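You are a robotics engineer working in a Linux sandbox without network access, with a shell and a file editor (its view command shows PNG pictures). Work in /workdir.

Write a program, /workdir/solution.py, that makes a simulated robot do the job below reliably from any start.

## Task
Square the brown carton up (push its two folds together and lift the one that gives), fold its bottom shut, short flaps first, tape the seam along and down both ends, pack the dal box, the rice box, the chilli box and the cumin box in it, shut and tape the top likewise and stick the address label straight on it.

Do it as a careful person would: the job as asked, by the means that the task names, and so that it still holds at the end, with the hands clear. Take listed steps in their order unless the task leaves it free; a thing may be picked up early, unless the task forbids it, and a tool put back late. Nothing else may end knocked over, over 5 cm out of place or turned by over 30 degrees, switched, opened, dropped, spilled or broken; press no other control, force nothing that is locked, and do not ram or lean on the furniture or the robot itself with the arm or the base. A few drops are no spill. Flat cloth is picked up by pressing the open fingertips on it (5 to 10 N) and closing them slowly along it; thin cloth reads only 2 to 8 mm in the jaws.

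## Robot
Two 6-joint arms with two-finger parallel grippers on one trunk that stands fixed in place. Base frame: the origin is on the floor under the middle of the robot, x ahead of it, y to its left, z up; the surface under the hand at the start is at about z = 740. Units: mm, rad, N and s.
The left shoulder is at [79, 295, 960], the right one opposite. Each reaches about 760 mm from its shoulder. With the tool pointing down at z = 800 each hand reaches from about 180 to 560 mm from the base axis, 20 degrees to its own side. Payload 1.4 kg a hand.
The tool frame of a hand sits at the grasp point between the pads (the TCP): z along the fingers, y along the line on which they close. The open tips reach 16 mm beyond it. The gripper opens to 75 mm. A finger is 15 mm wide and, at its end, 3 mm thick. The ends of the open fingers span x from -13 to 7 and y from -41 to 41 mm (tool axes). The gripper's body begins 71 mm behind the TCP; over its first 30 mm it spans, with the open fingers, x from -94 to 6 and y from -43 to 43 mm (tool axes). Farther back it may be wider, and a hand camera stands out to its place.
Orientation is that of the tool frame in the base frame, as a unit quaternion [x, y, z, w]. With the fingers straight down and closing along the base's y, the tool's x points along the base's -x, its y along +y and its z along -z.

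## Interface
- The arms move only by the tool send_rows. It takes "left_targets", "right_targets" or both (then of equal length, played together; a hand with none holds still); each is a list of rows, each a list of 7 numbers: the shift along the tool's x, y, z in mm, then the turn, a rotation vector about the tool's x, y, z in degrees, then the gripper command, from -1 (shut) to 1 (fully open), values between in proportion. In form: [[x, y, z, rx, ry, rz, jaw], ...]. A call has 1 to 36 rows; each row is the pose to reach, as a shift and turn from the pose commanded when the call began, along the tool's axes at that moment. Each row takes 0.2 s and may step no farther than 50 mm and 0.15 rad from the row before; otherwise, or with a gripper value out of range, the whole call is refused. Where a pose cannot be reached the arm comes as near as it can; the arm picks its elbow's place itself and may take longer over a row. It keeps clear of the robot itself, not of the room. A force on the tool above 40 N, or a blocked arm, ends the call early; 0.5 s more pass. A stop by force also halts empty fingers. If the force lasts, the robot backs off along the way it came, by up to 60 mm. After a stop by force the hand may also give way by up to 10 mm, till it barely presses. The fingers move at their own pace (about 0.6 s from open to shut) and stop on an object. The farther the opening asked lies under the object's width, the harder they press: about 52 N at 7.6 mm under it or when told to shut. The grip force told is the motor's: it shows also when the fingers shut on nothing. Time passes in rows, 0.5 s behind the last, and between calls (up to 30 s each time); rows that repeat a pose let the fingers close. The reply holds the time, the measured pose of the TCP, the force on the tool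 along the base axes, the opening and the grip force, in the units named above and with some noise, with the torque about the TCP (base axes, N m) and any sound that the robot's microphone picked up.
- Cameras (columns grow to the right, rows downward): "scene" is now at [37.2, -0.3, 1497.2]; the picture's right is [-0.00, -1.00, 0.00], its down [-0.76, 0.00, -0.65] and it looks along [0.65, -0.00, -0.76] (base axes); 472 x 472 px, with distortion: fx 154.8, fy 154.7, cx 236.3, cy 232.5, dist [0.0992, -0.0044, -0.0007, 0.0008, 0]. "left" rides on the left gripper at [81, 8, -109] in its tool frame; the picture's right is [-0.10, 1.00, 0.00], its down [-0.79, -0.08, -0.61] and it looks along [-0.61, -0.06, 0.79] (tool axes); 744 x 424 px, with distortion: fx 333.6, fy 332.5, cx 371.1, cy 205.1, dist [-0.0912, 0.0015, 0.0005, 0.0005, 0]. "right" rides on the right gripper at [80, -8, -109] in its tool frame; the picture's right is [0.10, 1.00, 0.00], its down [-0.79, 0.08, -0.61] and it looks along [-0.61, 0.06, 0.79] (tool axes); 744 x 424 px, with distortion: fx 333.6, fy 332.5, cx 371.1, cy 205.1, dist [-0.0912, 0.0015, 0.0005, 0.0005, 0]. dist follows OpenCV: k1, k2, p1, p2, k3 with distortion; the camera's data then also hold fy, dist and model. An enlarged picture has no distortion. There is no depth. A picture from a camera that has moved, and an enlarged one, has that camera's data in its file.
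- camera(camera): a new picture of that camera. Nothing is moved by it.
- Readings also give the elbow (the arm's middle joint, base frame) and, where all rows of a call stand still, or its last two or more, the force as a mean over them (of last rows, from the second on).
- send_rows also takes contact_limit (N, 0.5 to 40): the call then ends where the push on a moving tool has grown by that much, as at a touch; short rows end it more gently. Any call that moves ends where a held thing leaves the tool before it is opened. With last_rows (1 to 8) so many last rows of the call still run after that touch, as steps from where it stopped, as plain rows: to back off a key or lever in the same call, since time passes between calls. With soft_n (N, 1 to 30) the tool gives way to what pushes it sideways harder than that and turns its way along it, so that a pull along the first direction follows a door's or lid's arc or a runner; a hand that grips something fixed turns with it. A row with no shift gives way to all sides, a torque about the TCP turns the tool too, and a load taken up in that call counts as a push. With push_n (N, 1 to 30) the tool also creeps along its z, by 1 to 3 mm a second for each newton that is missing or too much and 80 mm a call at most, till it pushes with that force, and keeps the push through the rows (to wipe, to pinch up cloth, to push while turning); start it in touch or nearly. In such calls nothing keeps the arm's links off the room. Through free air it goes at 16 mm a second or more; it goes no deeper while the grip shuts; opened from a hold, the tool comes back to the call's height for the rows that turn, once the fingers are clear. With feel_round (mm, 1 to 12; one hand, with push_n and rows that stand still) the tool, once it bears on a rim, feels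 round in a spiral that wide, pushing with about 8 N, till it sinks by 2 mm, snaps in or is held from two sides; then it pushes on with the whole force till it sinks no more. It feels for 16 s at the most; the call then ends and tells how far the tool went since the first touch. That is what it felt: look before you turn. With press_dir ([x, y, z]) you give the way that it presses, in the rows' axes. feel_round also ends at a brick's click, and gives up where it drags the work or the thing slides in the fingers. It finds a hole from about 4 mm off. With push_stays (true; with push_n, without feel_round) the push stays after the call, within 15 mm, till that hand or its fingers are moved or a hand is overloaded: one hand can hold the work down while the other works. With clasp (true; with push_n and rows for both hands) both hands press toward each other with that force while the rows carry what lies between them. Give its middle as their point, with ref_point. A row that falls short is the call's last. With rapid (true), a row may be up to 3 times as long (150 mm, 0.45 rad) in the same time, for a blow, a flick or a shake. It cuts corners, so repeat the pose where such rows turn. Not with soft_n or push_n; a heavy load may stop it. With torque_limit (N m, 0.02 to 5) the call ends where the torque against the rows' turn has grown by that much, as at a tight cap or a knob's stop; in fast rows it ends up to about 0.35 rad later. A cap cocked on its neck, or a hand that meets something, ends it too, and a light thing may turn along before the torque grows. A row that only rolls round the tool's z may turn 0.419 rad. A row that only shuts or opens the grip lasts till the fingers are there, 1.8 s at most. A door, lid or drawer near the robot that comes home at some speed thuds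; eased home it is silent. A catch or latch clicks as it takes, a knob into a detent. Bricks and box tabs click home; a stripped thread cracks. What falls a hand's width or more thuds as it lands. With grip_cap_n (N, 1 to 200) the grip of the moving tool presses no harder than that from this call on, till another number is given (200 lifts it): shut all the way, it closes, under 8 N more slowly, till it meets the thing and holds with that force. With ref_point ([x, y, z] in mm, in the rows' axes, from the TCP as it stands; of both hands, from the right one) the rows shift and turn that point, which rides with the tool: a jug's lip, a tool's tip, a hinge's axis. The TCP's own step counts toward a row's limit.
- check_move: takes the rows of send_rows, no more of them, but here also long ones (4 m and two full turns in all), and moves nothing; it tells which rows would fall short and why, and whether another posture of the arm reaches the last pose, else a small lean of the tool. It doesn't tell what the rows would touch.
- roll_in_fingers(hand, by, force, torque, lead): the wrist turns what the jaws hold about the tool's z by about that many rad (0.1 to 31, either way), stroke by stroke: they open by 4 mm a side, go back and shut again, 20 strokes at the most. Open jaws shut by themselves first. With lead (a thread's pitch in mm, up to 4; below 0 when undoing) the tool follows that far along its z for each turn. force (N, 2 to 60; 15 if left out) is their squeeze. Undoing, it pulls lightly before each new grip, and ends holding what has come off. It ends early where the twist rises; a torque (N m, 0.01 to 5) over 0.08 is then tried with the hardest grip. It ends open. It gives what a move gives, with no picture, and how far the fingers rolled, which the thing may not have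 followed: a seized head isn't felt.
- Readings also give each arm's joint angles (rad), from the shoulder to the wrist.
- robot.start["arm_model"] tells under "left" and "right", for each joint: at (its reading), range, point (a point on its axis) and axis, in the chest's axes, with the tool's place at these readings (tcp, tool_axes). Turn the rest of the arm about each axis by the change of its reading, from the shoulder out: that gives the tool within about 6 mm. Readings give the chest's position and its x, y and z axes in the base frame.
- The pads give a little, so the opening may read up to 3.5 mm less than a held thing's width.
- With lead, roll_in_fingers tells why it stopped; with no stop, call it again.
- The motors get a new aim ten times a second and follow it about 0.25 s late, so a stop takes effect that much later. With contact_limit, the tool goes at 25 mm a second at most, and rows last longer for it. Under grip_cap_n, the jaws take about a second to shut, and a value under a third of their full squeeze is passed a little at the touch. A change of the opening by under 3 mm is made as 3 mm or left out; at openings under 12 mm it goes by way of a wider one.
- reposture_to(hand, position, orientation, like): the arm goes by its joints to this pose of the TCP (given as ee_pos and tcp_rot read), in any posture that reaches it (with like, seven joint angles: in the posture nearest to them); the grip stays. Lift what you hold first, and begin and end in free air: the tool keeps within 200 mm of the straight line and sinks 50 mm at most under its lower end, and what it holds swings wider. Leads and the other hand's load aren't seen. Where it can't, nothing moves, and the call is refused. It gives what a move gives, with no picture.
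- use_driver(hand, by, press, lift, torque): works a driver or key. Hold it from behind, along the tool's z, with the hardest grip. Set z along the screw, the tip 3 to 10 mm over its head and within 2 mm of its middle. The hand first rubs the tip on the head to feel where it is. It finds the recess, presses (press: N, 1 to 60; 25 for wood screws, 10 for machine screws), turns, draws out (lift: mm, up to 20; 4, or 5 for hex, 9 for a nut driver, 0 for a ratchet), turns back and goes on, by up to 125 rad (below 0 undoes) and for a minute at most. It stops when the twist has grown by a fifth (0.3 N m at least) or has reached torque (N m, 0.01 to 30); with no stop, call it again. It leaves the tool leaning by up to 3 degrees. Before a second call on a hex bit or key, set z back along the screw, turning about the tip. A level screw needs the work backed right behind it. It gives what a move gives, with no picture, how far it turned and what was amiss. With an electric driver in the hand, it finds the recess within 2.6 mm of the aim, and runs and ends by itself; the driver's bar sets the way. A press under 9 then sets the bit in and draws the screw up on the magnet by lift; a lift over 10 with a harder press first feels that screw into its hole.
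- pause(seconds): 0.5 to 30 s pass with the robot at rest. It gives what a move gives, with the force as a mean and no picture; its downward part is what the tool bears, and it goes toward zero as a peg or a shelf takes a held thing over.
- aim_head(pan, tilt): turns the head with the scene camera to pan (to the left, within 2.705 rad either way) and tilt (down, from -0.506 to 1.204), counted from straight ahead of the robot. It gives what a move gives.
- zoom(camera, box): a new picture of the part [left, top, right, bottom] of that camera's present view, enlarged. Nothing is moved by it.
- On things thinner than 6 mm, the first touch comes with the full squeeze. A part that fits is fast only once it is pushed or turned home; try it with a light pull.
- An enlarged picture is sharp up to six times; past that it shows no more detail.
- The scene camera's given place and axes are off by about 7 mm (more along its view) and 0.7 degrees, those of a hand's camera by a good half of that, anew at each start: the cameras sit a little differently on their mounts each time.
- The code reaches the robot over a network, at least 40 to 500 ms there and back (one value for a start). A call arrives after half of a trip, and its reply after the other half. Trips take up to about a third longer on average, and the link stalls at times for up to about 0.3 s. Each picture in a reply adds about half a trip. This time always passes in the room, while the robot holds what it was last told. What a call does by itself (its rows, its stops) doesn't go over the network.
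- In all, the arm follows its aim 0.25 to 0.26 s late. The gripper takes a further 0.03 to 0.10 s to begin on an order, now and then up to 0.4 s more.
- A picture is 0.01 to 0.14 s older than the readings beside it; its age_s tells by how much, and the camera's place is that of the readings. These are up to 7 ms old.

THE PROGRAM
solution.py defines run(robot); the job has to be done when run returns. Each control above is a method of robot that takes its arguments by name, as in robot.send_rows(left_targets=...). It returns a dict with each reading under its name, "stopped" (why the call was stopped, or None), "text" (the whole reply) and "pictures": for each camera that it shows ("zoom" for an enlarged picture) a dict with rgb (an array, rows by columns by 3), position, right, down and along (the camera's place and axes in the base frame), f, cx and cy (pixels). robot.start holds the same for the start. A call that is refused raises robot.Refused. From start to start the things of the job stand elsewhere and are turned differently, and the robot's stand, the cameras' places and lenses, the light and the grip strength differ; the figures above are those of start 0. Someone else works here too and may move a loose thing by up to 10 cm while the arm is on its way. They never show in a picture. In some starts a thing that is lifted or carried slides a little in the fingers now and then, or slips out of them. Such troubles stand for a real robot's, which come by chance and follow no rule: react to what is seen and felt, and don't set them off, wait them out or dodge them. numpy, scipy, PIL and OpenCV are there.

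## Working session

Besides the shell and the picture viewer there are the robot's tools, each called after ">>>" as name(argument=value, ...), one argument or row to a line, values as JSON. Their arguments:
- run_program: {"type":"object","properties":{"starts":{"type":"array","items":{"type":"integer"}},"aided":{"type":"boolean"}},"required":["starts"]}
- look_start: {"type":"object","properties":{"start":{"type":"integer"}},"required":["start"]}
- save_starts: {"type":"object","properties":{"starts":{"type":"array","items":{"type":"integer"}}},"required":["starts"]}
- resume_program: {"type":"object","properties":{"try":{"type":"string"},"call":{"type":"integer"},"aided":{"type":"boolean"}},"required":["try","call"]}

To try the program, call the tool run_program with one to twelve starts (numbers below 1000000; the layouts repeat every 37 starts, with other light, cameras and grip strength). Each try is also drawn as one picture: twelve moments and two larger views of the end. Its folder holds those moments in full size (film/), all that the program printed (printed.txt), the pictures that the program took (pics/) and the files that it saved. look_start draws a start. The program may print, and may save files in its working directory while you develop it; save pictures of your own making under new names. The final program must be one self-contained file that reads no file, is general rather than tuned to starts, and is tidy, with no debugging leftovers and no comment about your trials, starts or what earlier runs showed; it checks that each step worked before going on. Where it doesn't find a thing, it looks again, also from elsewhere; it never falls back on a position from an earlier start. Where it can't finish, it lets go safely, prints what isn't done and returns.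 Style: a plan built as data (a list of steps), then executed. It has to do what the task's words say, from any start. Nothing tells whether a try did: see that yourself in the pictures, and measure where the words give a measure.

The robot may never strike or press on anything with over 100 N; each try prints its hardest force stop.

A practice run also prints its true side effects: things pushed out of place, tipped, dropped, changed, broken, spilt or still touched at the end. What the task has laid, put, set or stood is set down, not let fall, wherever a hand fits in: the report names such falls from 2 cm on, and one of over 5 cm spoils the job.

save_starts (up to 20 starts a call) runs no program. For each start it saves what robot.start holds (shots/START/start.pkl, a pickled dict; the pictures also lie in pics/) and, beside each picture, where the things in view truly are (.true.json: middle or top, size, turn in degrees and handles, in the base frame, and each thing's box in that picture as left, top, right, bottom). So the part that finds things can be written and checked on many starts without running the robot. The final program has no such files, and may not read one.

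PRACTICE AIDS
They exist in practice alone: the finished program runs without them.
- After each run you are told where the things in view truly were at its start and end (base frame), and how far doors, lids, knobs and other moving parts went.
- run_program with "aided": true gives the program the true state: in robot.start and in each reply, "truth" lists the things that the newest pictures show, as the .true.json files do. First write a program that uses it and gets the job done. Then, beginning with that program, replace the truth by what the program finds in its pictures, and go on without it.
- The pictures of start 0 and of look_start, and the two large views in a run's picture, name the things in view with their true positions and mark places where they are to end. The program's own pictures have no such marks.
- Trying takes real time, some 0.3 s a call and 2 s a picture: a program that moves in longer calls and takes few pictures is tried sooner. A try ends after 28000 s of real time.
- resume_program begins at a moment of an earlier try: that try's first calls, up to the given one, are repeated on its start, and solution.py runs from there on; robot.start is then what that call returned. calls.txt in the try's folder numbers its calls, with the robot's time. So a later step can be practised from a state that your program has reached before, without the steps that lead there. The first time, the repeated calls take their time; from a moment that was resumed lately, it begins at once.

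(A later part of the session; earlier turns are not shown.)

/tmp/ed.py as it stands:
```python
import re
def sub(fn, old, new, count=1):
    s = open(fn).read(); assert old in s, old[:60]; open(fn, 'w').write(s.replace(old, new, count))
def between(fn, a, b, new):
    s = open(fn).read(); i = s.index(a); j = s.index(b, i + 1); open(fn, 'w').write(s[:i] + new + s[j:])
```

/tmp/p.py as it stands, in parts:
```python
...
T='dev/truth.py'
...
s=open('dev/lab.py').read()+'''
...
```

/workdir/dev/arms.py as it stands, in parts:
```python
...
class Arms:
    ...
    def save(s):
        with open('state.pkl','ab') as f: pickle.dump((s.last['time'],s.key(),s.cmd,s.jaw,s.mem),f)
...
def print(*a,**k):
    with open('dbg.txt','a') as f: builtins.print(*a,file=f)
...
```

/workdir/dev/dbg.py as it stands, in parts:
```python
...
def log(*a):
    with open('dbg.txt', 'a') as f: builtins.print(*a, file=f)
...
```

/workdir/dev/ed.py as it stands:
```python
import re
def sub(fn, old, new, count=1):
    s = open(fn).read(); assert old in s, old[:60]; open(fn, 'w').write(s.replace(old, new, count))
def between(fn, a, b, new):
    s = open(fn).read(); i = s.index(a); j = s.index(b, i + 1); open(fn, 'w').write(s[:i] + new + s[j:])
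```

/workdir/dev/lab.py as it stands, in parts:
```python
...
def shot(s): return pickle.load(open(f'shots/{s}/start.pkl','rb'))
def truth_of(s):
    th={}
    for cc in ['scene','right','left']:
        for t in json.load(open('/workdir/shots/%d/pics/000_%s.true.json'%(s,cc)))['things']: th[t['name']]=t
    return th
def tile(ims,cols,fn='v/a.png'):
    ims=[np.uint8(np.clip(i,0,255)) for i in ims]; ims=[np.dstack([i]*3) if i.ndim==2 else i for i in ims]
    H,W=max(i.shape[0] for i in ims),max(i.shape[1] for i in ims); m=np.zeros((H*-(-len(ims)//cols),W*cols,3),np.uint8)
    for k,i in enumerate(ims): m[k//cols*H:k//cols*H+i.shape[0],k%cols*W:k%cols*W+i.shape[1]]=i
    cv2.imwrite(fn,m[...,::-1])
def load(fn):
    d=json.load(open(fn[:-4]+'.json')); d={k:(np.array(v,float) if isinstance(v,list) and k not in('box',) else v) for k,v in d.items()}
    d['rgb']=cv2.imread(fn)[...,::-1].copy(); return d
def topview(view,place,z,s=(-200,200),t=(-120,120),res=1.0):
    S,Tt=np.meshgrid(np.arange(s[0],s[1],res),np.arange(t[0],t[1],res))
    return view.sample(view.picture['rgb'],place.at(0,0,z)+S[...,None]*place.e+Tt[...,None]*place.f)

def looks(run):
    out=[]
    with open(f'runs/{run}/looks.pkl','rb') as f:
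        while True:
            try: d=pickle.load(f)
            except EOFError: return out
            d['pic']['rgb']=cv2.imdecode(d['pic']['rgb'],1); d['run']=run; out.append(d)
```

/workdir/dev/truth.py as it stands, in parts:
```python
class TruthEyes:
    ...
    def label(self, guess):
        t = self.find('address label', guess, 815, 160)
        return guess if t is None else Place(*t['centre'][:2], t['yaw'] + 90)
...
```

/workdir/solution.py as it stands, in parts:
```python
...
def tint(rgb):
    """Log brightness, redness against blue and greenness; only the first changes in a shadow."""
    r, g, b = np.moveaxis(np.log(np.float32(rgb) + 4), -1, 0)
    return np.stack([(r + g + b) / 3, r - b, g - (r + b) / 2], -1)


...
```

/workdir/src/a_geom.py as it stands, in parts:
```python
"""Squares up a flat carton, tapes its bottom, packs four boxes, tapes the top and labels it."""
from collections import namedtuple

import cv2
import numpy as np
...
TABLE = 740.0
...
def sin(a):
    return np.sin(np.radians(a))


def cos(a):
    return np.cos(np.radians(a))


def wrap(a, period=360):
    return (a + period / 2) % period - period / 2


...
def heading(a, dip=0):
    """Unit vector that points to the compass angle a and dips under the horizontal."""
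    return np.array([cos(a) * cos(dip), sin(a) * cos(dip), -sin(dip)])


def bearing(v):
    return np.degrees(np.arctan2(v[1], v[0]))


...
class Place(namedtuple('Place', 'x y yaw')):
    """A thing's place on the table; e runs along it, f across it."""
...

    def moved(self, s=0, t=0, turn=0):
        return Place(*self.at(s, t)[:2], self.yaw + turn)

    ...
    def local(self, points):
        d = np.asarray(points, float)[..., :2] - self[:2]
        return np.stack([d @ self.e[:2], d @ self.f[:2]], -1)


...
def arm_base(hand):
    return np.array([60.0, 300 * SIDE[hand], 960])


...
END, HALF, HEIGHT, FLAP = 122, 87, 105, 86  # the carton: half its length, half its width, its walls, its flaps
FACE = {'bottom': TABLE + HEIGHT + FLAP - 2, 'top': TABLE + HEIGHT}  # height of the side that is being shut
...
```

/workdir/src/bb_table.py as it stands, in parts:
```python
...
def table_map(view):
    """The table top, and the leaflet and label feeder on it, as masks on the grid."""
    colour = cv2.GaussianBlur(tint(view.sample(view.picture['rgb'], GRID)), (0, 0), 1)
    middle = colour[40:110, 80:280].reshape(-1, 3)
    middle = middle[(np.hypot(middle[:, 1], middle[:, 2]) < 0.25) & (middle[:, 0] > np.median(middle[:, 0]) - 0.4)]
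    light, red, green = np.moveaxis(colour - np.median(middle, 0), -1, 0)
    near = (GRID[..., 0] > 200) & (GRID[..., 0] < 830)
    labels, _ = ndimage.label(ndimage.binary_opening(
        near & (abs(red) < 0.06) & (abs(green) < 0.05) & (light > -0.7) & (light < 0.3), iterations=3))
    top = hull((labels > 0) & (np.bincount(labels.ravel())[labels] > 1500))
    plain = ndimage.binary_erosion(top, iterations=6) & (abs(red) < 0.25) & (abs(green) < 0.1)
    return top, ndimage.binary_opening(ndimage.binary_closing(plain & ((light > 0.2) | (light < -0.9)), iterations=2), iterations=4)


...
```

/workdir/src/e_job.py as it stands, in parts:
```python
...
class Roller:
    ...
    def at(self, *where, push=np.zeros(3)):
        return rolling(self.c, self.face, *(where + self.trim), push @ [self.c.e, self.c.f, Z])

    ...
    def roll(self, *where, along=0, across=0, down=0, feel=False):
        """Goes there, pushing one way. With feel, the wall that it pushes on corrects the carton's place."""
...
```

View /workdir/v/a.png

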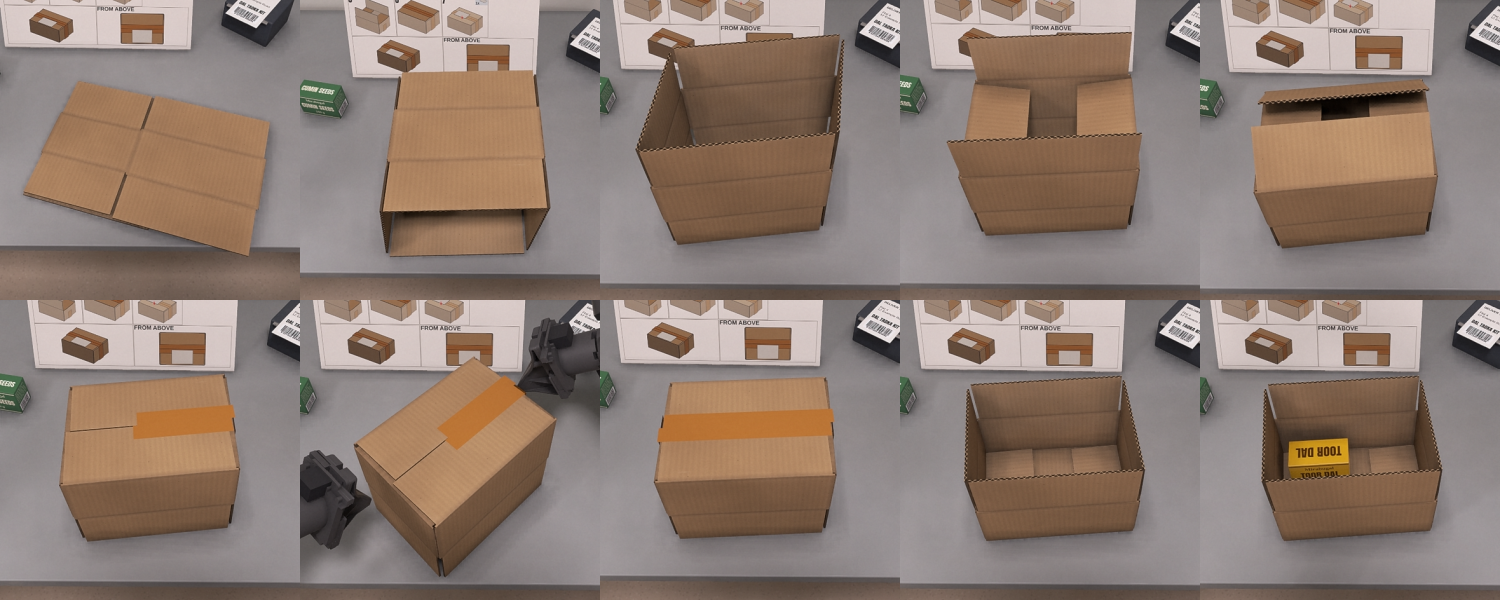

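```bash
cd /workdir && cat > /tmp/l.py <<'E'
exec(open('dev/lab.py').read())
def truefix(ds):
    # mount error from the truth: the boxes of things in the pictures are not here, so use carton corners later
    pass
class V2(View):
    def __init__(s,picture,fix=np.zeros(6)):
        s.picture=picture; A=np.column_stack([picture['right'], picture['down'], picture['along']])
        s.position=picture['position']+A@fix[3:]; s.axes=A@Rotation.from_rotvec(fix[:3],degrees=True).as_matrix()
    def ground(s,px,z):
        c=s.picture; d=np.c_[(px-[c['cx'],c['cy']])/c['f'],np.ones(len(px))]@s.axes.T
        return s.position+d*((z-s.position[2])/d[:,2])[:,None]
ims=[]
for run in ['075_start2','075_start0','075_start7','075_start13','075_start16']:
    H=[d for d in looks(run) if d['name']=='head']
    print(run,len(H),H[0]['pic']['along'],H[0]['pic']['position'],H[0]['pic']['f'])
    c=H[0]['truth'].get('brown carton inside'); P=np.array([*c['top'][:2],745.])-[0,80,0]
    pl=Place(P[0],P[1],90)
    tops=[topview(V2(d['pic']),pl,748,(-300,300),(-240,240)) for d in H]
    if run=='075_start2': ims+=[cv2.resize(t,None,fx=.5,fy=.5) for t in tops]
tile(ims,4)
E
python3 /tmp/l.py
```

```text
075_start2 7 [ 0.44  0.37 -0.81] [  13.3   49.8 1489.6] 709.6
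075_start0 2 [ 0.45  0.37 -0.81] [  13.3   49.8 1489.7] 743.2
075_start7 2 [ 0.45  0.37 -0.81] [  13.4   49.7 1489.7] 727.6
075_start13 2 [ 0.44  0.37 -0.81] [  13.2   49.8 1489.6] 733.4
075_start16 2 [ 0.45  0.37 -0.81] [  13.4   49.8 1489.7] 701.9
```

View /workdir/v/a.png

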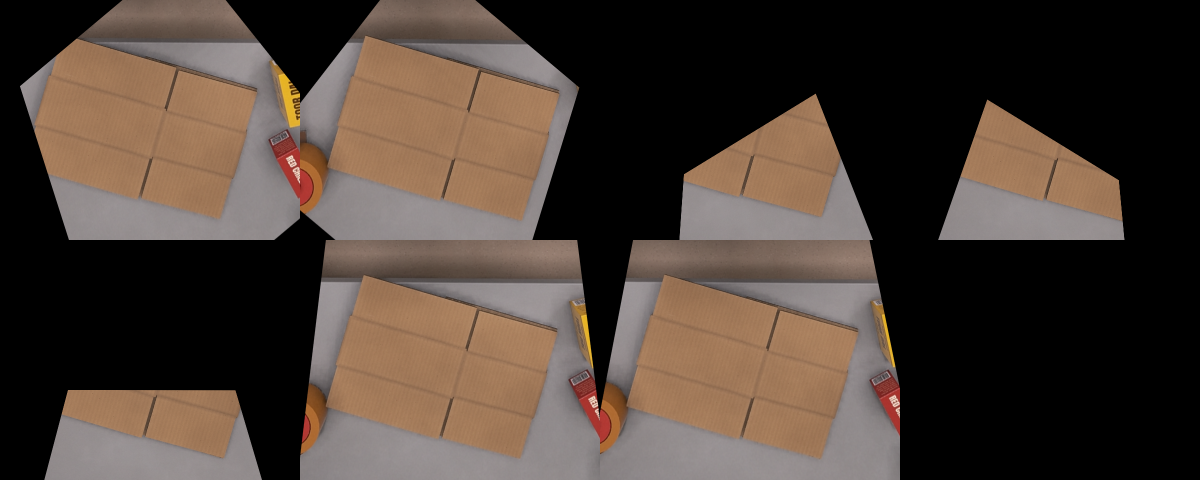

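```bash
cd /workdir && cat > /tmp/l.py <<'E'
exec(open('dev/lab.py').read())
def cam(pan,tilt):
    r=45.8+np.interp(tilt,[.2,.3,.6,.95,1.2],[55.2,55.2,48.5,31.6,12.8]); z=np.interp(tilt,[.2,.3,.6,.95,1.2],[1560,1549.9,1520,1489.8,1472.5])
    a=heading(np.degrees(pan),np.degrees(tilt)); rt=heading(np.degrees(pan)-90)
    return np.array([-45.8+r*np.cos(pan),r*np.sin(pan),z]),np.column_stack([rt,np.cross(a,rt),a])
def proj(c,fix,P):
    d=(P-c[0]-c[1]@fix[3:])@(c[1]@Rotation.from_rotvec(fix[:3],degrees=True).as_matrix()); return d[...,:2]/d[...,2:]
def back(c,fix,x,z):
    d=c[1]@Rotation.from_rotvec(fix[:3],degrees=True).as_matrix()@np.r_[x,1]; p=c[0]+c[1]@fix[3:]; return p+d*(z-p[2])/d[2]
def corners(x): return np.array([Place(*x[:3]).at(s*x[3],t*x[3],748) for s in(-205,205) for t in(-136,136)])
def J(f,x): return np.array([(f(x+1e-3*e)-f(x-1e-3*e))/2e-3 for e in np.eye(len(x))]).T
for poses in [[(0,.95)],[(0,.95),(.7,.95),(-.7,.95)],[(0,.95),(1.1,1.2),(-1.1,1.2)],[(0,.95),(1.1,1.2),(-1.1,1.2),(0,.55)],[(0,.95),(1.3,1.2),(-1.3,1.2),(0,.5)],[(0,.95),(.9,1.2),(-.9,1.2),(.5,.6),(-.5,.6)],[(0,.95),(.9,1.2),(-.9,1.2),(.5,.6),(-.5,.6),(0,1.2)]]:
    x0=np.r_[np.zeros(6),450,0,90,1]; cams=[cam(*p) for p in poses]
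    f=lambda x: np.r_[np.concatenate([proj(c,x[:6],corners(x[6:])).ravel() for c in cams])*750/0.5,x[:6]/[.4,.4,.4,4,4,6],(x[9]-1)/0.005]
    C=np.linalg.inv(J(f,x0).T@J(f,x0)); c0=cam(0,.95); o=[]
    for P in ([450,40,880.],[400,-450,770.]):
        g=lambda fix: back(c0,fix,proj(c0,np.zeros(6),np.array(P)),P[2]); G=J(g,np.zeros(6)); o+=list(np.sqrt(np.diag(G@C[:6,:6]@G.T))[:2])
    print(poses,np.round(o,1),np.sqrt(np.diag(C))[:6],'max',max(np.abs(proj(c,np.zeros(6),corners(x0[6:]))).max() for c in cams).round(2))
E
python3 /tmp/l.py
```

```text
[(0, 0.95)] [5.3 5.5 6.3 6.5] [0.2  0.3  0.35 4.   3.76 4.21] max 0.27
[(0, 0.95), (0.7, 0.95), (-0.7, 0.95)] [2.4 3.5 3.6 3.6] [0.09 0.24 0.32 1.15 2.26 2.31] max 0.74
[(0, 0.95), (1.1, 1.2), (-1.1, 1.2)] [0.7 0.7 0.9 0.9] [0.07 0.04 0.09 0.85 1.05 1.18] max 0.95
[(0, 0.95), (1.1, 1.2), (-1.1, 1.2), (0, 0.55)] [0.3 0.4 0.4 0.4] [0.07 0.04 0.03 0.76 0.84 0.55] max 0.95
[(0, 0.95), (1.3, 1.2), (-1.3, 1.2), (0, 0.5)] [0.3 0.4 0.4 0.4] [0.06 0.03 0.03 0.67 0.74 0.53] max 1.03
[(0, 0.95), (0.9, 1.2), (-0.9, 1.2), (0.5, 0.6), (-0.5, 0.6)] [0.3 0.3 0.4 0.4] [0.05 0.03 0.02 0.59 0.62 0.42] max 1.06
[(0, 0.95), (0.9, 1.2), (-0.9, 1.2), (0.5, 0.6), (-0.5, 0.6), (0, 1.2)] [0.3 0.3 0.3 0.3] [0.04 0.03 0.02 0.53 0.57 0.36] max 1.06
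```

```bash
cd /workdir && cat > /tmp/l.py <<'E'
exec(open('dev/lab.py').read())
L=looks('075_start2')
g=[d for d in L if d['name'].startswith('red')]; b=[d for d in L if d['name'].endswith('box')]
ims=[]
sc=[d for d in g if d['info'][0]=='scene']; ha=[d for d in g if d['info'][0]=='right']
R=lambda im: cv2.resize(im,None,fx=280/im.shape[0],fy=280/im.shape[0],interpolation=cv2.INTER_AREA)
row1=np.hstack([R(sc[0]['pic']['rgb']),R(sc[3]['pic']['rgb']),R(ha[0]['pic']['rgb']),R(ha[1]['pic']['rgb'])])
sb=[d for d in b if d['info'][0]=='scene']; hb=[d for d in b if d['info'][0]=='left']
row2=np.hstack([R(sb[0]['pic']['rgb']),R(sb[-1]['pic']['rgb']),R(hb[1]['pic']['rgb']),R(hb[-1]['pic']['rgb'])])
tile([row1,row2],1)
E
python3 /tmp/l.py; ls runs/066_start7/pics | head -30 | tr '\n' ' '
```

```text
249_scene.json 249_scene.png 250_zoom.json 250_zoom.png 251_scene.json 251_scene.png 259_zoom.json 259_zoom.png 260_scene.json 260_scene.png 263_scene.json 263_scene.png 264_zoom.json 264_zoom.png 266_zoom.json 266_zoom.png 268_right.json 268_right.png 278_zoom.json 278_zoom.png 281_right.json 281_right.png 285_zoom.json 285_zoom.png 299_zoom.json 299_zoom.png 310_zoom.json 310_zoom.png 311_zoom.json 311_zoom.png 
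```

View /workdir/v/a.png

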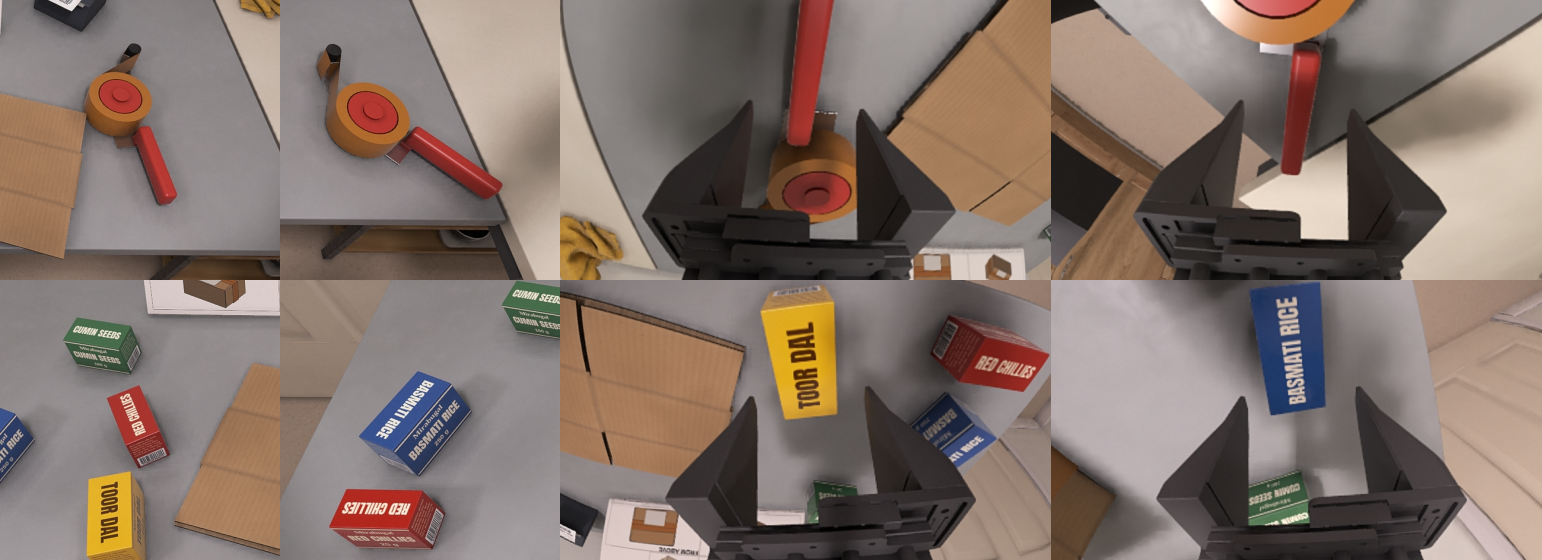

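```bash
cd /workdir && cat > /tmp/l.py <<'E'
exec(open('dev/lab.py').read())
o=[]
for s in sorted(map(int,os.listdir('shots'))):
    t=truth_of(s).get('address label')
    if t: o.append((s,int(t['centre'][0]),int(t['centre'][1]),int(wrap(t['yaw']+90)),int(wrap(t['yaw']+90-bearing(np.array(t['centre'])-arm_base('right'))))))
print(str(o).replace(' ',''))
E
python3 /tmp/l.py; ls runs/074_start17/pics/*zoom.png | tr '\n' ' ' | sed 's/runs.074_start17.pics.//g; s/_zoom.png//g'; echo; ls runs/072_start17/pics/*zoom.png | tr '\n' ' ' | sed 's/runs.072_start17.pics.//g; s/_zoom.png//g'; cat dev/mont.py
```

```text
[(0,777,-377,-21,-14),(1,687,-345,0,4),(2,793,-231,-37,-42),(3,615,-417,-27,-15),(4,665,-396,-11,-1),(5,637,-395,0,9),(6,687,-395,0,8),(7,659,-411,1,11),(8,668,-422,-16,-4),(9,731,-377,4,10),(10,606,-483,-8,10),(11,587,-245,0,-5),(12,658,-371,-1,5),(13,612,-475,-4,13),(14,689,-373,16,22),(15,652,-219,-8,-15),(16,752,-316,37,38),(17,674,-233,2,-4),(18,765,-303,-6,-5),(19,761,-380,-22,-15),(20,647,-373,6,13),(21,688,-366,-2,3),(22,628,-364,-20,-13),(23,642,-473,0,16),(24,637,-240,-16,-21),(25,759,-388,1,8),(26,601,-256,8,3),(27,634,-313,-11,-9),(28,757,-367,-3,2),(29,674,-425,-16,-4),(30,141,-662,-68,9),(31,637,-345,0,4),(32,767,-411,20,28),(33,587,-345,0,4),(34,233,-652,-35,28),(35,587,-245,0,-5),(36,710,-424,-5,5)]
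431 434 442 450 461 470 475 477 483 492 506 507 509 511 533 545 547 
262 264 265 271 275 282 285 287 288 294 297 306 315 317 318 319 326 329 336 338 339 340 347 349 356 358 367 373 376 382 388 391 393 400 409 423 424 426 429 436 443 454 463 467 469 475 484 import sys,cv2,numpy as np
# mont.py out cols scale files...
out=sys.argv[1]; cols=int(sys.argv[2]); sc=float(sys.argv[3]); fs=sys.argv[4:]
ims=[cv2.resize(cv2.imread(f),None,fx=sc,fy=sc,interpolation=cv2.INTER_CUBIC if sc>1 else cv2.INTER_AREA) for f in fs]
H=max(i.shape[0] for i in ims); W=max(i.shape[1] for i in ims)
rows=(len(ims)+cols-1)//cols
M=np.zeros((rows*H,cols*W,3),np.uint8)
for k,(i,f) in enumerate(zip(ims,fs)):
    i=i.copy(); cv2.putText(i,f.split('/')[-1][:-4],(3,14),0,0.45,(0,255,255),1)
    M[k//cols*H:k//cols*H+i.shape[0],k%cols*W:k%cols*W+i.shape[1]]=i
cv2.imwrite(out,M)
```

```bash
cd /workdir && P=runs/074_start17/pics; Q=runs/066_start7/pics; python3 dev/mont.py v/a.png 5 0.6 runs/072_start17/pics/{423,424}_zoom.png $P/{442,507,509,533,545}_zoom.png $Q/{264,266}_zoom.png;  python3 - <<'E'
import cv2
m=cv2.imread('/workdir/v/a.png'); r=cv2.resize(cv2.imread('/workdir/runs/066_start7/pics/281_right.png')[:,160:584],(283,283)); m[-283:,-283:]=r; cv2.imwrite('/workdir/v/a.png',m)
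E
```

```text
(no output)
```

View /workdir/v/a.png

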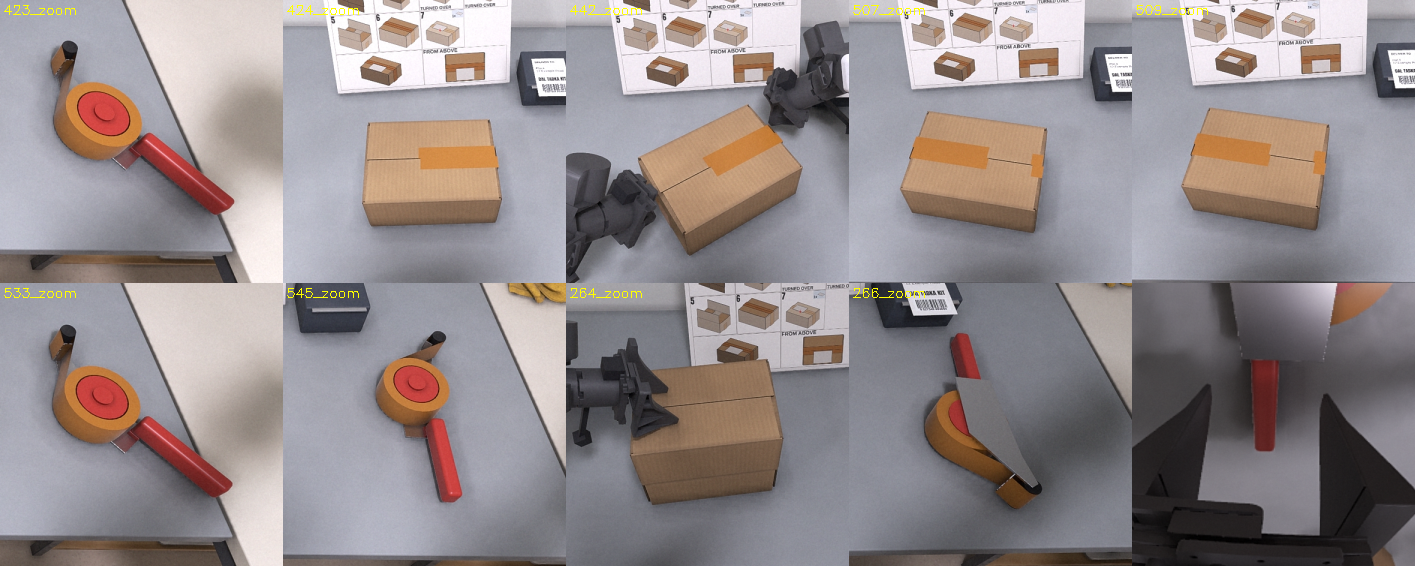

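```bash
cd /workdir && cp -r src src_bak2 && cat > src/ba_view.py <<'E'


# ---------------------------------------------------------------- pictures

CELL = 5.0
GRID = np.stack(np.meshgrid(np.arange(100, 1000, CELL), np.arange(-900, 900, CELL), [TABLE], indexing='ij'), -1)[:, :, 0]
COLOURS = {'grey': (0, 0), 'beige': (0.3, 0), 'brown': (0.62, 0), 'orange': (1.35, 0.18),
           'yellow': (1.85, 0.7), 'blue': (-1.1, 0), 'red': (1.25, -0.62), 'green': (-0.15, 0.55)}


def tint(rgb):
    """Log brightness, redness against blue and greenness; only the first changes in a shadow."""
    r, g, b = np.moveaxis(np.log(np.float32(rgb) + 4), -1, 0)
    return np.stack([(r + g + b) / 3, r - b, g - (r + b) / 2], -1)


def hull(mask):
    out = np.zeros(mask.shape, np.uint8)
    if mask.any():
        cv2.fillConvexPoly(out, cv2.convexHull(cv2.findNonZero(np.uint8(mask))), 1)
    return out > 0


class Lens:
    """The camera of a picture, with its seat corrected by a turn and a shift along its own axes."""

    def __init__(self, picture, fix):
        axes = np.column_stack([picture['right'], picture['down'], picture['along']])
        self.position = picture['position'] + axes @ fix[3:]
        self.axes = axes @ Rotation.from_rotvec(fix[:3], degrees=True).as_matrix()
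        self.f, self.centre = picture['f'], np.array([picture['cx'], picture['cy']])

    def project(self, points):
        d = (points - self.position) @ self.axes
        return self.f * d[..., :2] / np.maximum(d[..., 2:], 1) + self.centre

    def ground(self, pixel, z):
        ray = self.axes @ [*(pixel - self.centre), self.f]
        return self.position + ray * (z - self.position[2]) / min(ray[2], -1)

    def outside(self, pixels, parts):
        """How far the pixels lie outside the outline of a model, which is a list of convex parts."""
        distances = []
        for part in parts:
            corners = self.project(part)
            corners = corners[cv2.convexHull(np.float32(corners), returnPoints=False)[:, 0]]
            normals = (np.roll(corners, -1, 0) - corners) @ [[0, -1], [1, 0]]
            normals /= np.linalg.norm(normals, axis=1, keepdims=True) + 1e-9
            distances.append((pixels @ normals.T - (corners * normals).sum(1)).max(1))
        return np.min(distances, 0)


Match = namedtuple('Match', 'score place joints outline')


class View(Lens):
    """A picture without distortion, with its colours taken against the table's grey."""

    def __init__(self, picture, fix=np.zeros(6), grey=None):
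        super().__init__(picture, fix)
        self.picture, rgb = picture, np.ascontiguousarray(picture['rgb'])
        if 'dist' in picture:
            matrix = np.array([[self.f, 0, picture['cx']], [0, self.f, picture['cy']], [0, 0, 1]])
            rgb = cv2.undistort(rgb, matrix, np.array(picture['dist'], float))
        colour = tint(cv2.GaussianBlur(rgb, (0, 0), 0.8))
        self.grey = self.usual(colour) if grey is None else grey
        self.colour = colour - self.grey
        self.dark = (self.colour[..., 0] < -0.55) & (np.hypot(self.colour[..., 1], self.colour[..., 2]) < 0.25)
        self.kind = np.argmin([((self.colour[..., 1:] - c) ** 2).sum(-1) for c in np.float32(list(COLOURS.values()))], 0)

    @staticmethod
    def usual(colour):
        colour = colour.reshape(-1, 3)
        return np.median(colour[(np.hypot(colour[:, 1], colour[:, 2]) < 0.3) & (colour[:, 0] > 4.3)], 0)

    def mask(self, *names):
        return np.isin(self.kind, [list(COLOURS).index(name) for name in names])

    def sample(self, image, points):
        """What an image that is in register with the picture shows at a grid of points."""
        return cv2.remap(np.float32(image), np.float32(self.project(points)), None, cv2.INTER_LINEAR)

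    def draw(self, parts):
        image = np.zeros(self.dark.shape, np.uint8)
        for part in parts:
            cv2.fillConvexPoly(image, cv2.convexHull(np.int32(np.clip(self.project(part), -9999, 9999) * 8)), 1, shift=3)
        return image > 0

    def blobs(self, mask, join):
        """The larger patches of a mask, filled in, after gaps of up to join mm are closed."""
        size = 1 + 2 * max(1, round(join / 2 * self.f / (1.2 * (self.position[2] - TABLE))))
        mask = cv2.morphologyEx(np.uint8(mask), cv2.MORPH_OPEN, np.ones((2, 2)))
        mask = cv2.morphologyEx(mask, cv2.MORPH_CLOSE, cv2.getStructuringElement(cv2.MORPH_ELLIPSE, (size, size)))
        labels, _ = ndimage.label(ndimage.binary_fill_holes(mask))
        areas = np.bincount(labels.ravel())[1:]
        return [labels == 1 + k for k in np.argsort(-areas)[:8] if areas[k] > 60]

    def outline(self, blob):
        """Points on the rim of a blob, but not where the picture ends or the robot hides it."""
        unsure = ndimage.binary_dilation(ndimage.binary_opening(self.dark, iterations=4), iterations=4, border_value=1)
        pixels = np.argwhere(blob & ~ndimage.binary_erosion(blob) & ~unsure)[:, ::-1]
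        return pixels[::1 + len(pixels) // 400].astype(float)

    def match(self, blob, model, yaws):
        """Fits the model's place and joints to the blob's rim. The score is how much the two overlap."""
        outline, (usual, spread) = self.outline(blob), np.reshape(model.joints, (-1, 2)).T
        parts = lambda x: model.parts(Place(*x[:3]), *x[3:])
        miss = lambda x, tolerance: np.r_[robust(self.outside(outline, parts(x)) + 0.5, tolerance), (x[3:] - usual) / spread]
        middle = np.vstack(parts([0, 0, 0, *usual])).mean(0)
        seen = Place(*self.ground(np.argwhere(blob).mean(0)[::-1], middle[2])[:2], 0)
        starts = [np.r_[seen._replace(yaw=yaw).moved(-middle[0], middle[1]), usual] for yaw in yaws]
        if len(outline) < 20 or not 0.3 < blob.sum() / (1 + self.draw(parts(starts[0])).sum()) < 3:
            return Match(0, seen, usual, outline)
        reach = np.sqrt(blob.sum()) / 30
        x = min((least_squares(miss, x, args=(reach,), max_nfev=25) for x in starts), key=lambda fit: fit.cost).x
        for tolerance in (max(1.5, reach / 3), 1.5):
            x = least_squares(miss, x, args=(tolerance,), max_nfev=25).x
        drawn = self.draw(parts(x))
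        return Match((drawn & blob).sum() / (drawn & ~self.dark | blob).sum(), Place(*x[:3]), x[3:], outline)


def robust(miss, tolerance):
    """Residuals of which those far over the tolerance count for little."""
    return np.sign(miss) * np.sqrt(np.log1p((miss / tolerance) ** 2))
E
cat > src/bc_models.py <<'E'


# ---------------------------------------------------------------- what the things look like

Model = namedtuple('Model', 'parts joints')  # parts(place, *joints) gives convex parts; each joint has a usual value and a spread


def block(place, s, t, z):
    return place.points(list(product(s, t, z)))


def upright(top):
    """The carton with the side to be shut at that height; its flaps' angles are near, far, left and right."""
    def parts(c, *angles):
        flap = lambda a: ((0, top), (FLAP * sin(a), top + FLAP * cos(a)))
        return [block(c, (-END, END), (-HALF, HALF), (TABLE, top))] + [
            c.points([(s, way * (HALF - d), z) for s in (-END + 3, END - 3) for d, z in flap(a)]) for way, a in zip((-1, 1), angles)] + [
            c.points([(way * (END - d), t, z) for t in (-HALF + 3, HALF - 3) for d, z in flap(a)]) for way, a in zip((1, -1), angles[2:])]
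    return parts


def tube(c, shear):
    return [c.points([(s + shear * up, t, TABLE + 2 * HALF * up) for s in (-END, END) for t in (-137, 137) for up in (0, 1)])]


UP, DOWN, AJAR = (0, 3), (90, 0.1), (65, 25)
CARTON = {'flat': Model(lambda c: [block(c, (-290, 120), (-136, 136), (TABLE + 2, TABLE + 10))], []),
          'tube': Model(tube, [(0, 15)]),
          'stand': Model(upright(FACE['bottom']), [UP, UP, UP, UP]),
          'bottom ajar': Model(upright(FACE['bottom']), [UP, UP, AJAR, AJAR]),
          'bottom': Model(upright(FACE['bottom']), [AJAR, AJAR, DOWN, DOWN]),
          'open': Model(upright(FACE['top']), [UP, UP, UP, UP]),
          'top': Model(upright(FACE['top']), [AJAR, AJAR, DOWN, DOWN])}
BOX_COLOURS = {'dal': 'yellow', 'rice': 'blue', 'chilli': 'red', 'cumin': 'green'}


def cuboid(size, foot, spread):
    """A block whose foot may seem to lie higher or lower."""
    length, width, height = size
    return Model(lambda p, z: [block(p, (-length / 2, length / 2), (-width / 2, width / 2), (z, z + height))], [(foot, spread)])
E
python3 - <<'E'
import os; os.chdir('/workdir')
exec(open('dev/ed.py').read())
sub('src/a_geom.py','from collections import namedtuple\n','from collections import namedtuple\nfrom itertools import product\n')
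sub('src/a_geom.py','''    def moved(self''','''    def points(self, local):
        return self.at() + np.asarray(local, float) @ [self.e, self.f, Z]

    def moved(self''')
sub('src/bb_table.py',"colour = cv2.GaussianBlur(tint(view.sample(view.picture['rgb'], GRID)), (0, 0), 1)","colour = view.sample(view.colour, GRID)")
E
cat > dev/cal.py <<'E'
exec(open('dev/lab.py').read())
import time
def calib(views,ms):
    model=CARTON['flat']
    def miss(x): 
        parts=model.parts(Place(*x[6:9]))
        return np.concatenate([robust(Lens(v.picture,x[:6]).outside(m.outline,parts)+x[9],tol)/3 for v,m in zip(views,ms)]+[x[:6]/[.4,.4,.4,4,4,6],[(x[9]-.5)/.3]])
    x=np.r_[np.zeros(6),ms[0].place,.5]
    for tol in (20,5,1.5): x=least_squares(miss,x).x
    return x
def tplace(d,shape,yaw):
    t=d['truth'].get('brown carton inside')
    if t is None: return None
    p=Place(*t['top'][:2],yaw+wrap(t['yaw']-yaw,180))
    return p.moved(t=44.5) if shape in('flat','tube') else p
E
cat > /tmp/l.py <<'E'
exec(open('dev/cal.py').read())
L=looks('075_start2'); H=[L[k] for k in (6,0,1,5,2,3,4)]
V=[View(d['pic']) for d in H]; t0=time.time()
ms=[v.match(v.blobs(v.mask('brown'),10)[0],CARTON['flat'],(60,100)) for v in V]
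print(time.time()-t0,[(round(m.score,2),np.round(m.place,1)) for m in ms])
x=calib(V,ms); print(x,tplace(H[0],'flat',90),time.time()-t0)
np.save('/tmp/fix.npy',x[:6]); grey=V[0].grey; print(grey)
ims=[]
for k,d in enumerate(L):
    if d['name'].startswith('brown'):
        sh=d['info'][2]; v=View(d['pic'],x[:6],grey); t0=time.time(); g=d['info'][1]
        m=v.match(v.blobs(v.mask('brown','orange'),10)[0],CARTON[sh],(g[2],g[2]+40,g[2]-40)); tp=tplace(d,sh,m.place.yaw)
        print(k,sh,round(m.score,2),tp and (tp.local(m.place.at()).round(1),round(m.place.yaw-tp.yaw,1)),m.joints.round(),'%.1fs'%(time.time()-t0))
E
python3 /tmp/l.py
```

```text
0.34912610054016113 [(np.float64(0.95), array([471.5,  72.1,  73.8])), (np.float64(0.96), array([471.6,  67.8,  74. ])), (np.float64(0.94), array([472.3,  69.1,  73.5])), (np.float64(0.94), array([471.8,  70.9,  73.9])), (np.float64(0.99), array([458.1,  66.8,  75.7])), (np.float64(0.99), array([485.3, 147.1,  75. ])), (np.float64(0.99), array([460.1,  72. ,  75.2]))]
[  0.76  -0.25  -0.18   3.37   5.34  -0.62 471.75  71.51  75.3    1.62] Place(x=np.float64(472.7761454692552), y=np.float64(74.73413766614354), yaw=74.0) 0.6277527809143066
[ 4.9   0.04 -0.03]
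15 flat 0.96 (array([-1.7,  4.1]), np.float64(-0.2)) [] 0.1s
16 flat 0.96 (array([-2.3,  4.1]), np.float64(-0.0)) [] 0.1s
17 tube 0.84 (array([-2.2, 68. ]), np.float64(-0.1)) [-22.] 0.1s
19 tube 0.84 (array([17.1, 70. ]), np.float64(-0.7)) [-44.] 0.1s
20 tube 0.84 (array([13. , 70.8]), np.float64(-0.6)) [-40.] 0.1s
21 stand 0.55 (array([-2.3,  1.6]), np.float64(-0.5)) [-3.  5.  5.  4.] 0.5s
22 bottom ajar 0.93 (array([-3.8,  2.6]), np.float64(-0.3)) [-4.  1. 76. 65.] 0.4s
23 bottom 0.96 (array([-2.8,  2.7]), np.float64(-1.4)) [68. 52. 90. 90.] 0.4s
26 bottom 0.94 (array([-2.8,  2.7]), np.float64(-1.1)) [78. 66. 90. 90.] 0.4s
28 bottom 0.97 (array([-4.1,  0.2]), np.float64(-0.9)) [82. 46. 90. 90.] 0.4s
29 bottom 0.97 (array([-4.2,  0.3]), np.float64(-0.8)) [82. 82. 90. 90.] 0.4s
30 bottom 0.86 (array([-9.7,  0. ]), np.float64(0.9)) [85. 16. 90. 90.] 0.5s
31 bottom 0.88 (array([-2.9, -2.3]), np.float64(-1.2)) [ 9. 85. 90. 90.] 0.4s
32 bottom 0.97 (array([2.7, 0.9]), np.float64(-1.5)) [77. 44. 90. 90.] 0.4s
35 bottom 0.95 (array([3.2, 1.4]), np.float64(-1.4)) [72. 65. 90. 90.] 0.3s
37 bottom 0.97 (array([2. , 0.2]), np.float64(-0.9)) [66. 45. 90. 90.] 0.4s
38 open 0.83 (array([0. , 3.3]), np.float64(0.7)) [-1. 10. -1.  3.] 0.4s
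42 open 0.83 None [-3.  8.  0.  4.] 0.5s
43 open 0.93 None [-1.  7. -0.  4.] 0.4s
44 open 0.93 None [-0.  7. -0.  4.] 0.4s
48 open 0.93 None [-2.  8. -0.  4.] 0.4s
```

```bash
cd /workdir && cat >> dev/cal.py <<'E'
def show(v,m,model,size=300):
    pal=np.array([[128,128,128],[200,190,160],[150,90,40],[255,140,0],[255,255,0],[0,0,255],[255,0,0],[0,200,0]])
    rgb=np.exp(v.colour[...,:1]+v.grey[0])*np.ones(3); im=np.ascontiguousarray(np.uint8(np.clip(0.5*pal[v.kind]*(1-.8*v.dark[...,None])+0.5*rgb,0,255)))
    if m:
        for part in model.parts(m.place,*m.joints): cv2.polylines(im,[cv2.convexHull(np.int32(np.clip(v.project(part),-9999,9999)))],True,(0,255,255),1)
        for p in m.outline.astype(int): im[p[1],p[0]]=(255,0,255)
    return cv2.resize(im,None,fx=size/im.shape[0],fy=size/im.shape[0],interpolation=cv2.INTER_AREA)
E
cat > /tmp/l.py <<'E'
exec(open('dev/cal.py').read())
L=looks('075_start2'); fix=np.load('/tmp/fix.npy'); grey=View(L[6]['pic']).grey; ims=[]
for k in (17,21,30,38):
    d=L[k]; sh=d['info'][2]; v=View(d['pic'],fix,grey); g=d['info'][1]
    m=v.match(v.blobs(v.mask('brown','orange'),10)[0],CARTON[sh],(g[2],g[2]+40,g[2]-40)); ims.append(show(v,m,CARTON[sh],380))
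    if k==21: print([v.colour[y,x] for y,x in ((100,250),(180,250),(200,250),(150,90),(300,250),(420,250),(465,250))])
    if k==17: print(d['truth']['brown carton inside'],d['truth'].get('brown carton'),g)
tile(ims,4)
E
python3 /tmp/l.py
```

```text
{'name': 'brown carton inside', 'top': [406.0, 67.0, 828.0], 'size': [228.0, 158.0], 'yaw': -88.0} None (np.float64(445.4932224344594), np.float64(75.77663208645912), 91.0)
[array([-0.27,  0.44,  0.02], dtype=float32), array([-0.48,  0.44,  0.01], dtype=float32), array([-0.45,  0.45,  0.03], dtype=float32), array([-0.47,  0.48,  0.03], dtype=float32), array([-0.35,  0.54,  0.02], dtype=float32), array([0.01, 0.01, 0.01], dtype=float32), array([-0.51,  0.27,  0.  ], dtype=float32)]
```

View /workdir/v/a.png

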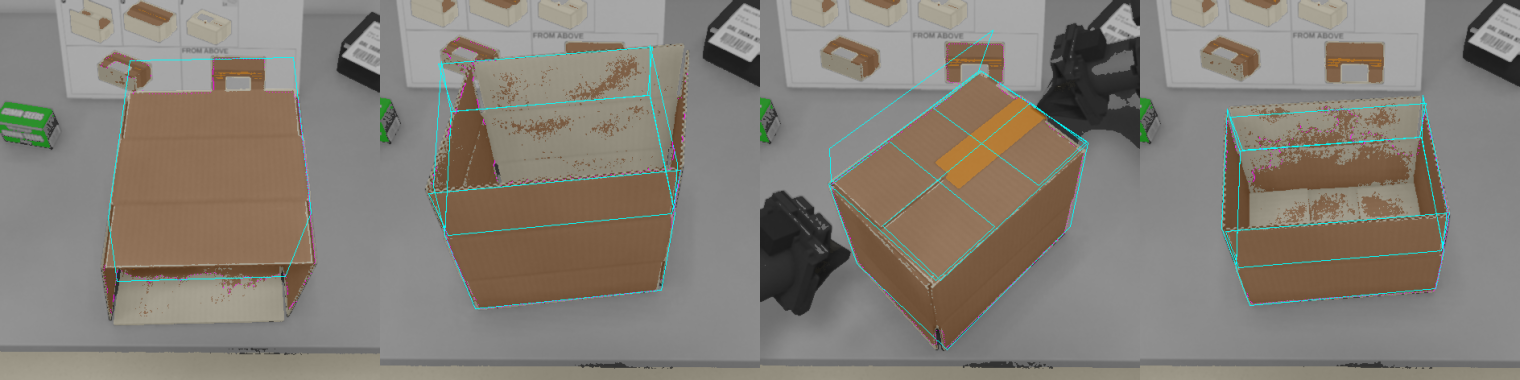

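```bash
cd /workdir && cat > /tmp/l.py <<'E'
exec(open('dev/cal.py').read())
from collections import defaultdict
S=defaultdict(list)
for s in sorted(map(int,os.listdir('shots'))):
    st=shot(s); th=truth_of(s)
    for cam in ('scene','left','right'):
        v=View(st['pictures'][cam])
        if cam=='scene':
            col=v.sample(v.colour,GRID); mid=col[40:110,80:280].reshape(-1,3); mid=mid[(np.hypot(mid[:,1],mid[:,2])<.25)&(mid[:,0]>np.median(mid[:,0])-.4)]; g=np.median(mid,0); S['greyoff'].append(g[1:]); S['grey0'].append([(v.grey+g)[0],v.grey[0]]);S['cast'].append((v.grey+g)[1:])
            v=View(v.picture,grey=v.grey+g); f=v.sample(v.colour,np.array([[[x,y,740.] for y in range(-300,300,20)] for x in (110,130)])).reshape(-1,3); f=f[f[:,1]>.15]
            if len(f)>10: S['floor'].append(np.median(f,0)[1:])
        for n,t in th.items():
            if n.endswith('box') or n in('brown carton inside','red tape gun'):
                if n.endswith('box'): pl=Place(*t['centre'][:2],t['yaw']); P=pl.points([(a,b,t['foot_top_z'][1]) for a in range(-35,36,5) for b in (-17,17)])
                elif 'gun' in n: pl=Place(*t['centre'][:2],t['yaw']); P=pl.points([(a,17,786) for a in range(-130,-60,4)])
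                else: pl=Place(*t['top'][:2],t['yaw']); P=pl.points([(a,b,750) for a in range(-80,80,20) for b in (-40,0,40)])
                px=v.project(P)
                if (px<5).any() or (px>np.array(v.dark.shape[::-1])-5).any(): continue
                c=v.sample(v.colour,P[None])[0]; c=c[np.hypot(c[:,1],c[:,2])>.3]
                if len(c)>len(P)*.6: c=c[np.argsort(np.hypot(c[:,1],c[:,2]))[len(c)//2:]]; S[n[:7]+cam[0]].append(np.median(c,0)[1:])
for k,a in sorted(S.items()): print(k,len(a),'min',np.min(a,0),'med',np.median(a,0),'max',np.max(a,0))
E
python3 /tmp/l.py
```

```text
brown cl 23 min [0.4  0.03] med [0.53 0.04] max [0.56 0.05]
brown cr 31 min [0.52 0.03] med [0.54 0.04] max [0.59 0.06]
brown cs 35 min [0.51 0.03] med [0.53 0.04] max [0.56 0.05]
cast 37 min [-0.14 -0.04] med [ 0.03 -0.02] max [0.21 0.01]
chilli l 12 min [ 0.69 -0.57] med [ 1.18 -0.48] max [ 1.59 -0.23]
chilli r 16 min [ 0.47 -0.51] med [ 0.94 -0.31] max [ 1.44 -0.1 ]
chilli s 30 min [ 0.66 -0.44] med [ 0.87 -0.32] max [ 1.24 -0.23]
cumin bl 5 min [-0.13  0.36] med [-0.09  0.39] max [-0.07  0.4 ]
cumin br 2 min [-0.03  0.37] med [-0.03  0.37] max [-0.02  0.37]
dal boxl 20 min [0.95 0.36] med [1.49 0.5 ] max [1.8  0.66]
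dal boxr 15 min [1.24 0.31] med [1.41 0.46] max [1.94 0.73]
dal boxs 33 min [1.15 0.36] med [1.45 0.44] max [1.72 0.56]
grey0 37 min [4.77 4.92] med [4.97 5.13] max [5.12 5.28]
greyoff 37 min [-0.09 -0.01] med [-0.04 -0.  ] max [-0.  0.]
red tapr 1 min [ 1.21 -0.49] med [ 1.21 -0.49] max [ 1.21 -0.49]
red taps 8 min [ 0.36 -0.46] med [ 1.03 -0.44] max [ 1.1  -0.17]
rice bol 13 min [-1.   -0.09] med [-0.79 -0.07] max [-0.54 -0.05]
rice bor 11 min [-0.99 -0.1 ] med [-0.68 -0.08] max [-0.44 -0.04]
rice bos 25 min [-0.96 -0.08] med [-0.62 -0.07] max [-0.42 -0.05]
```

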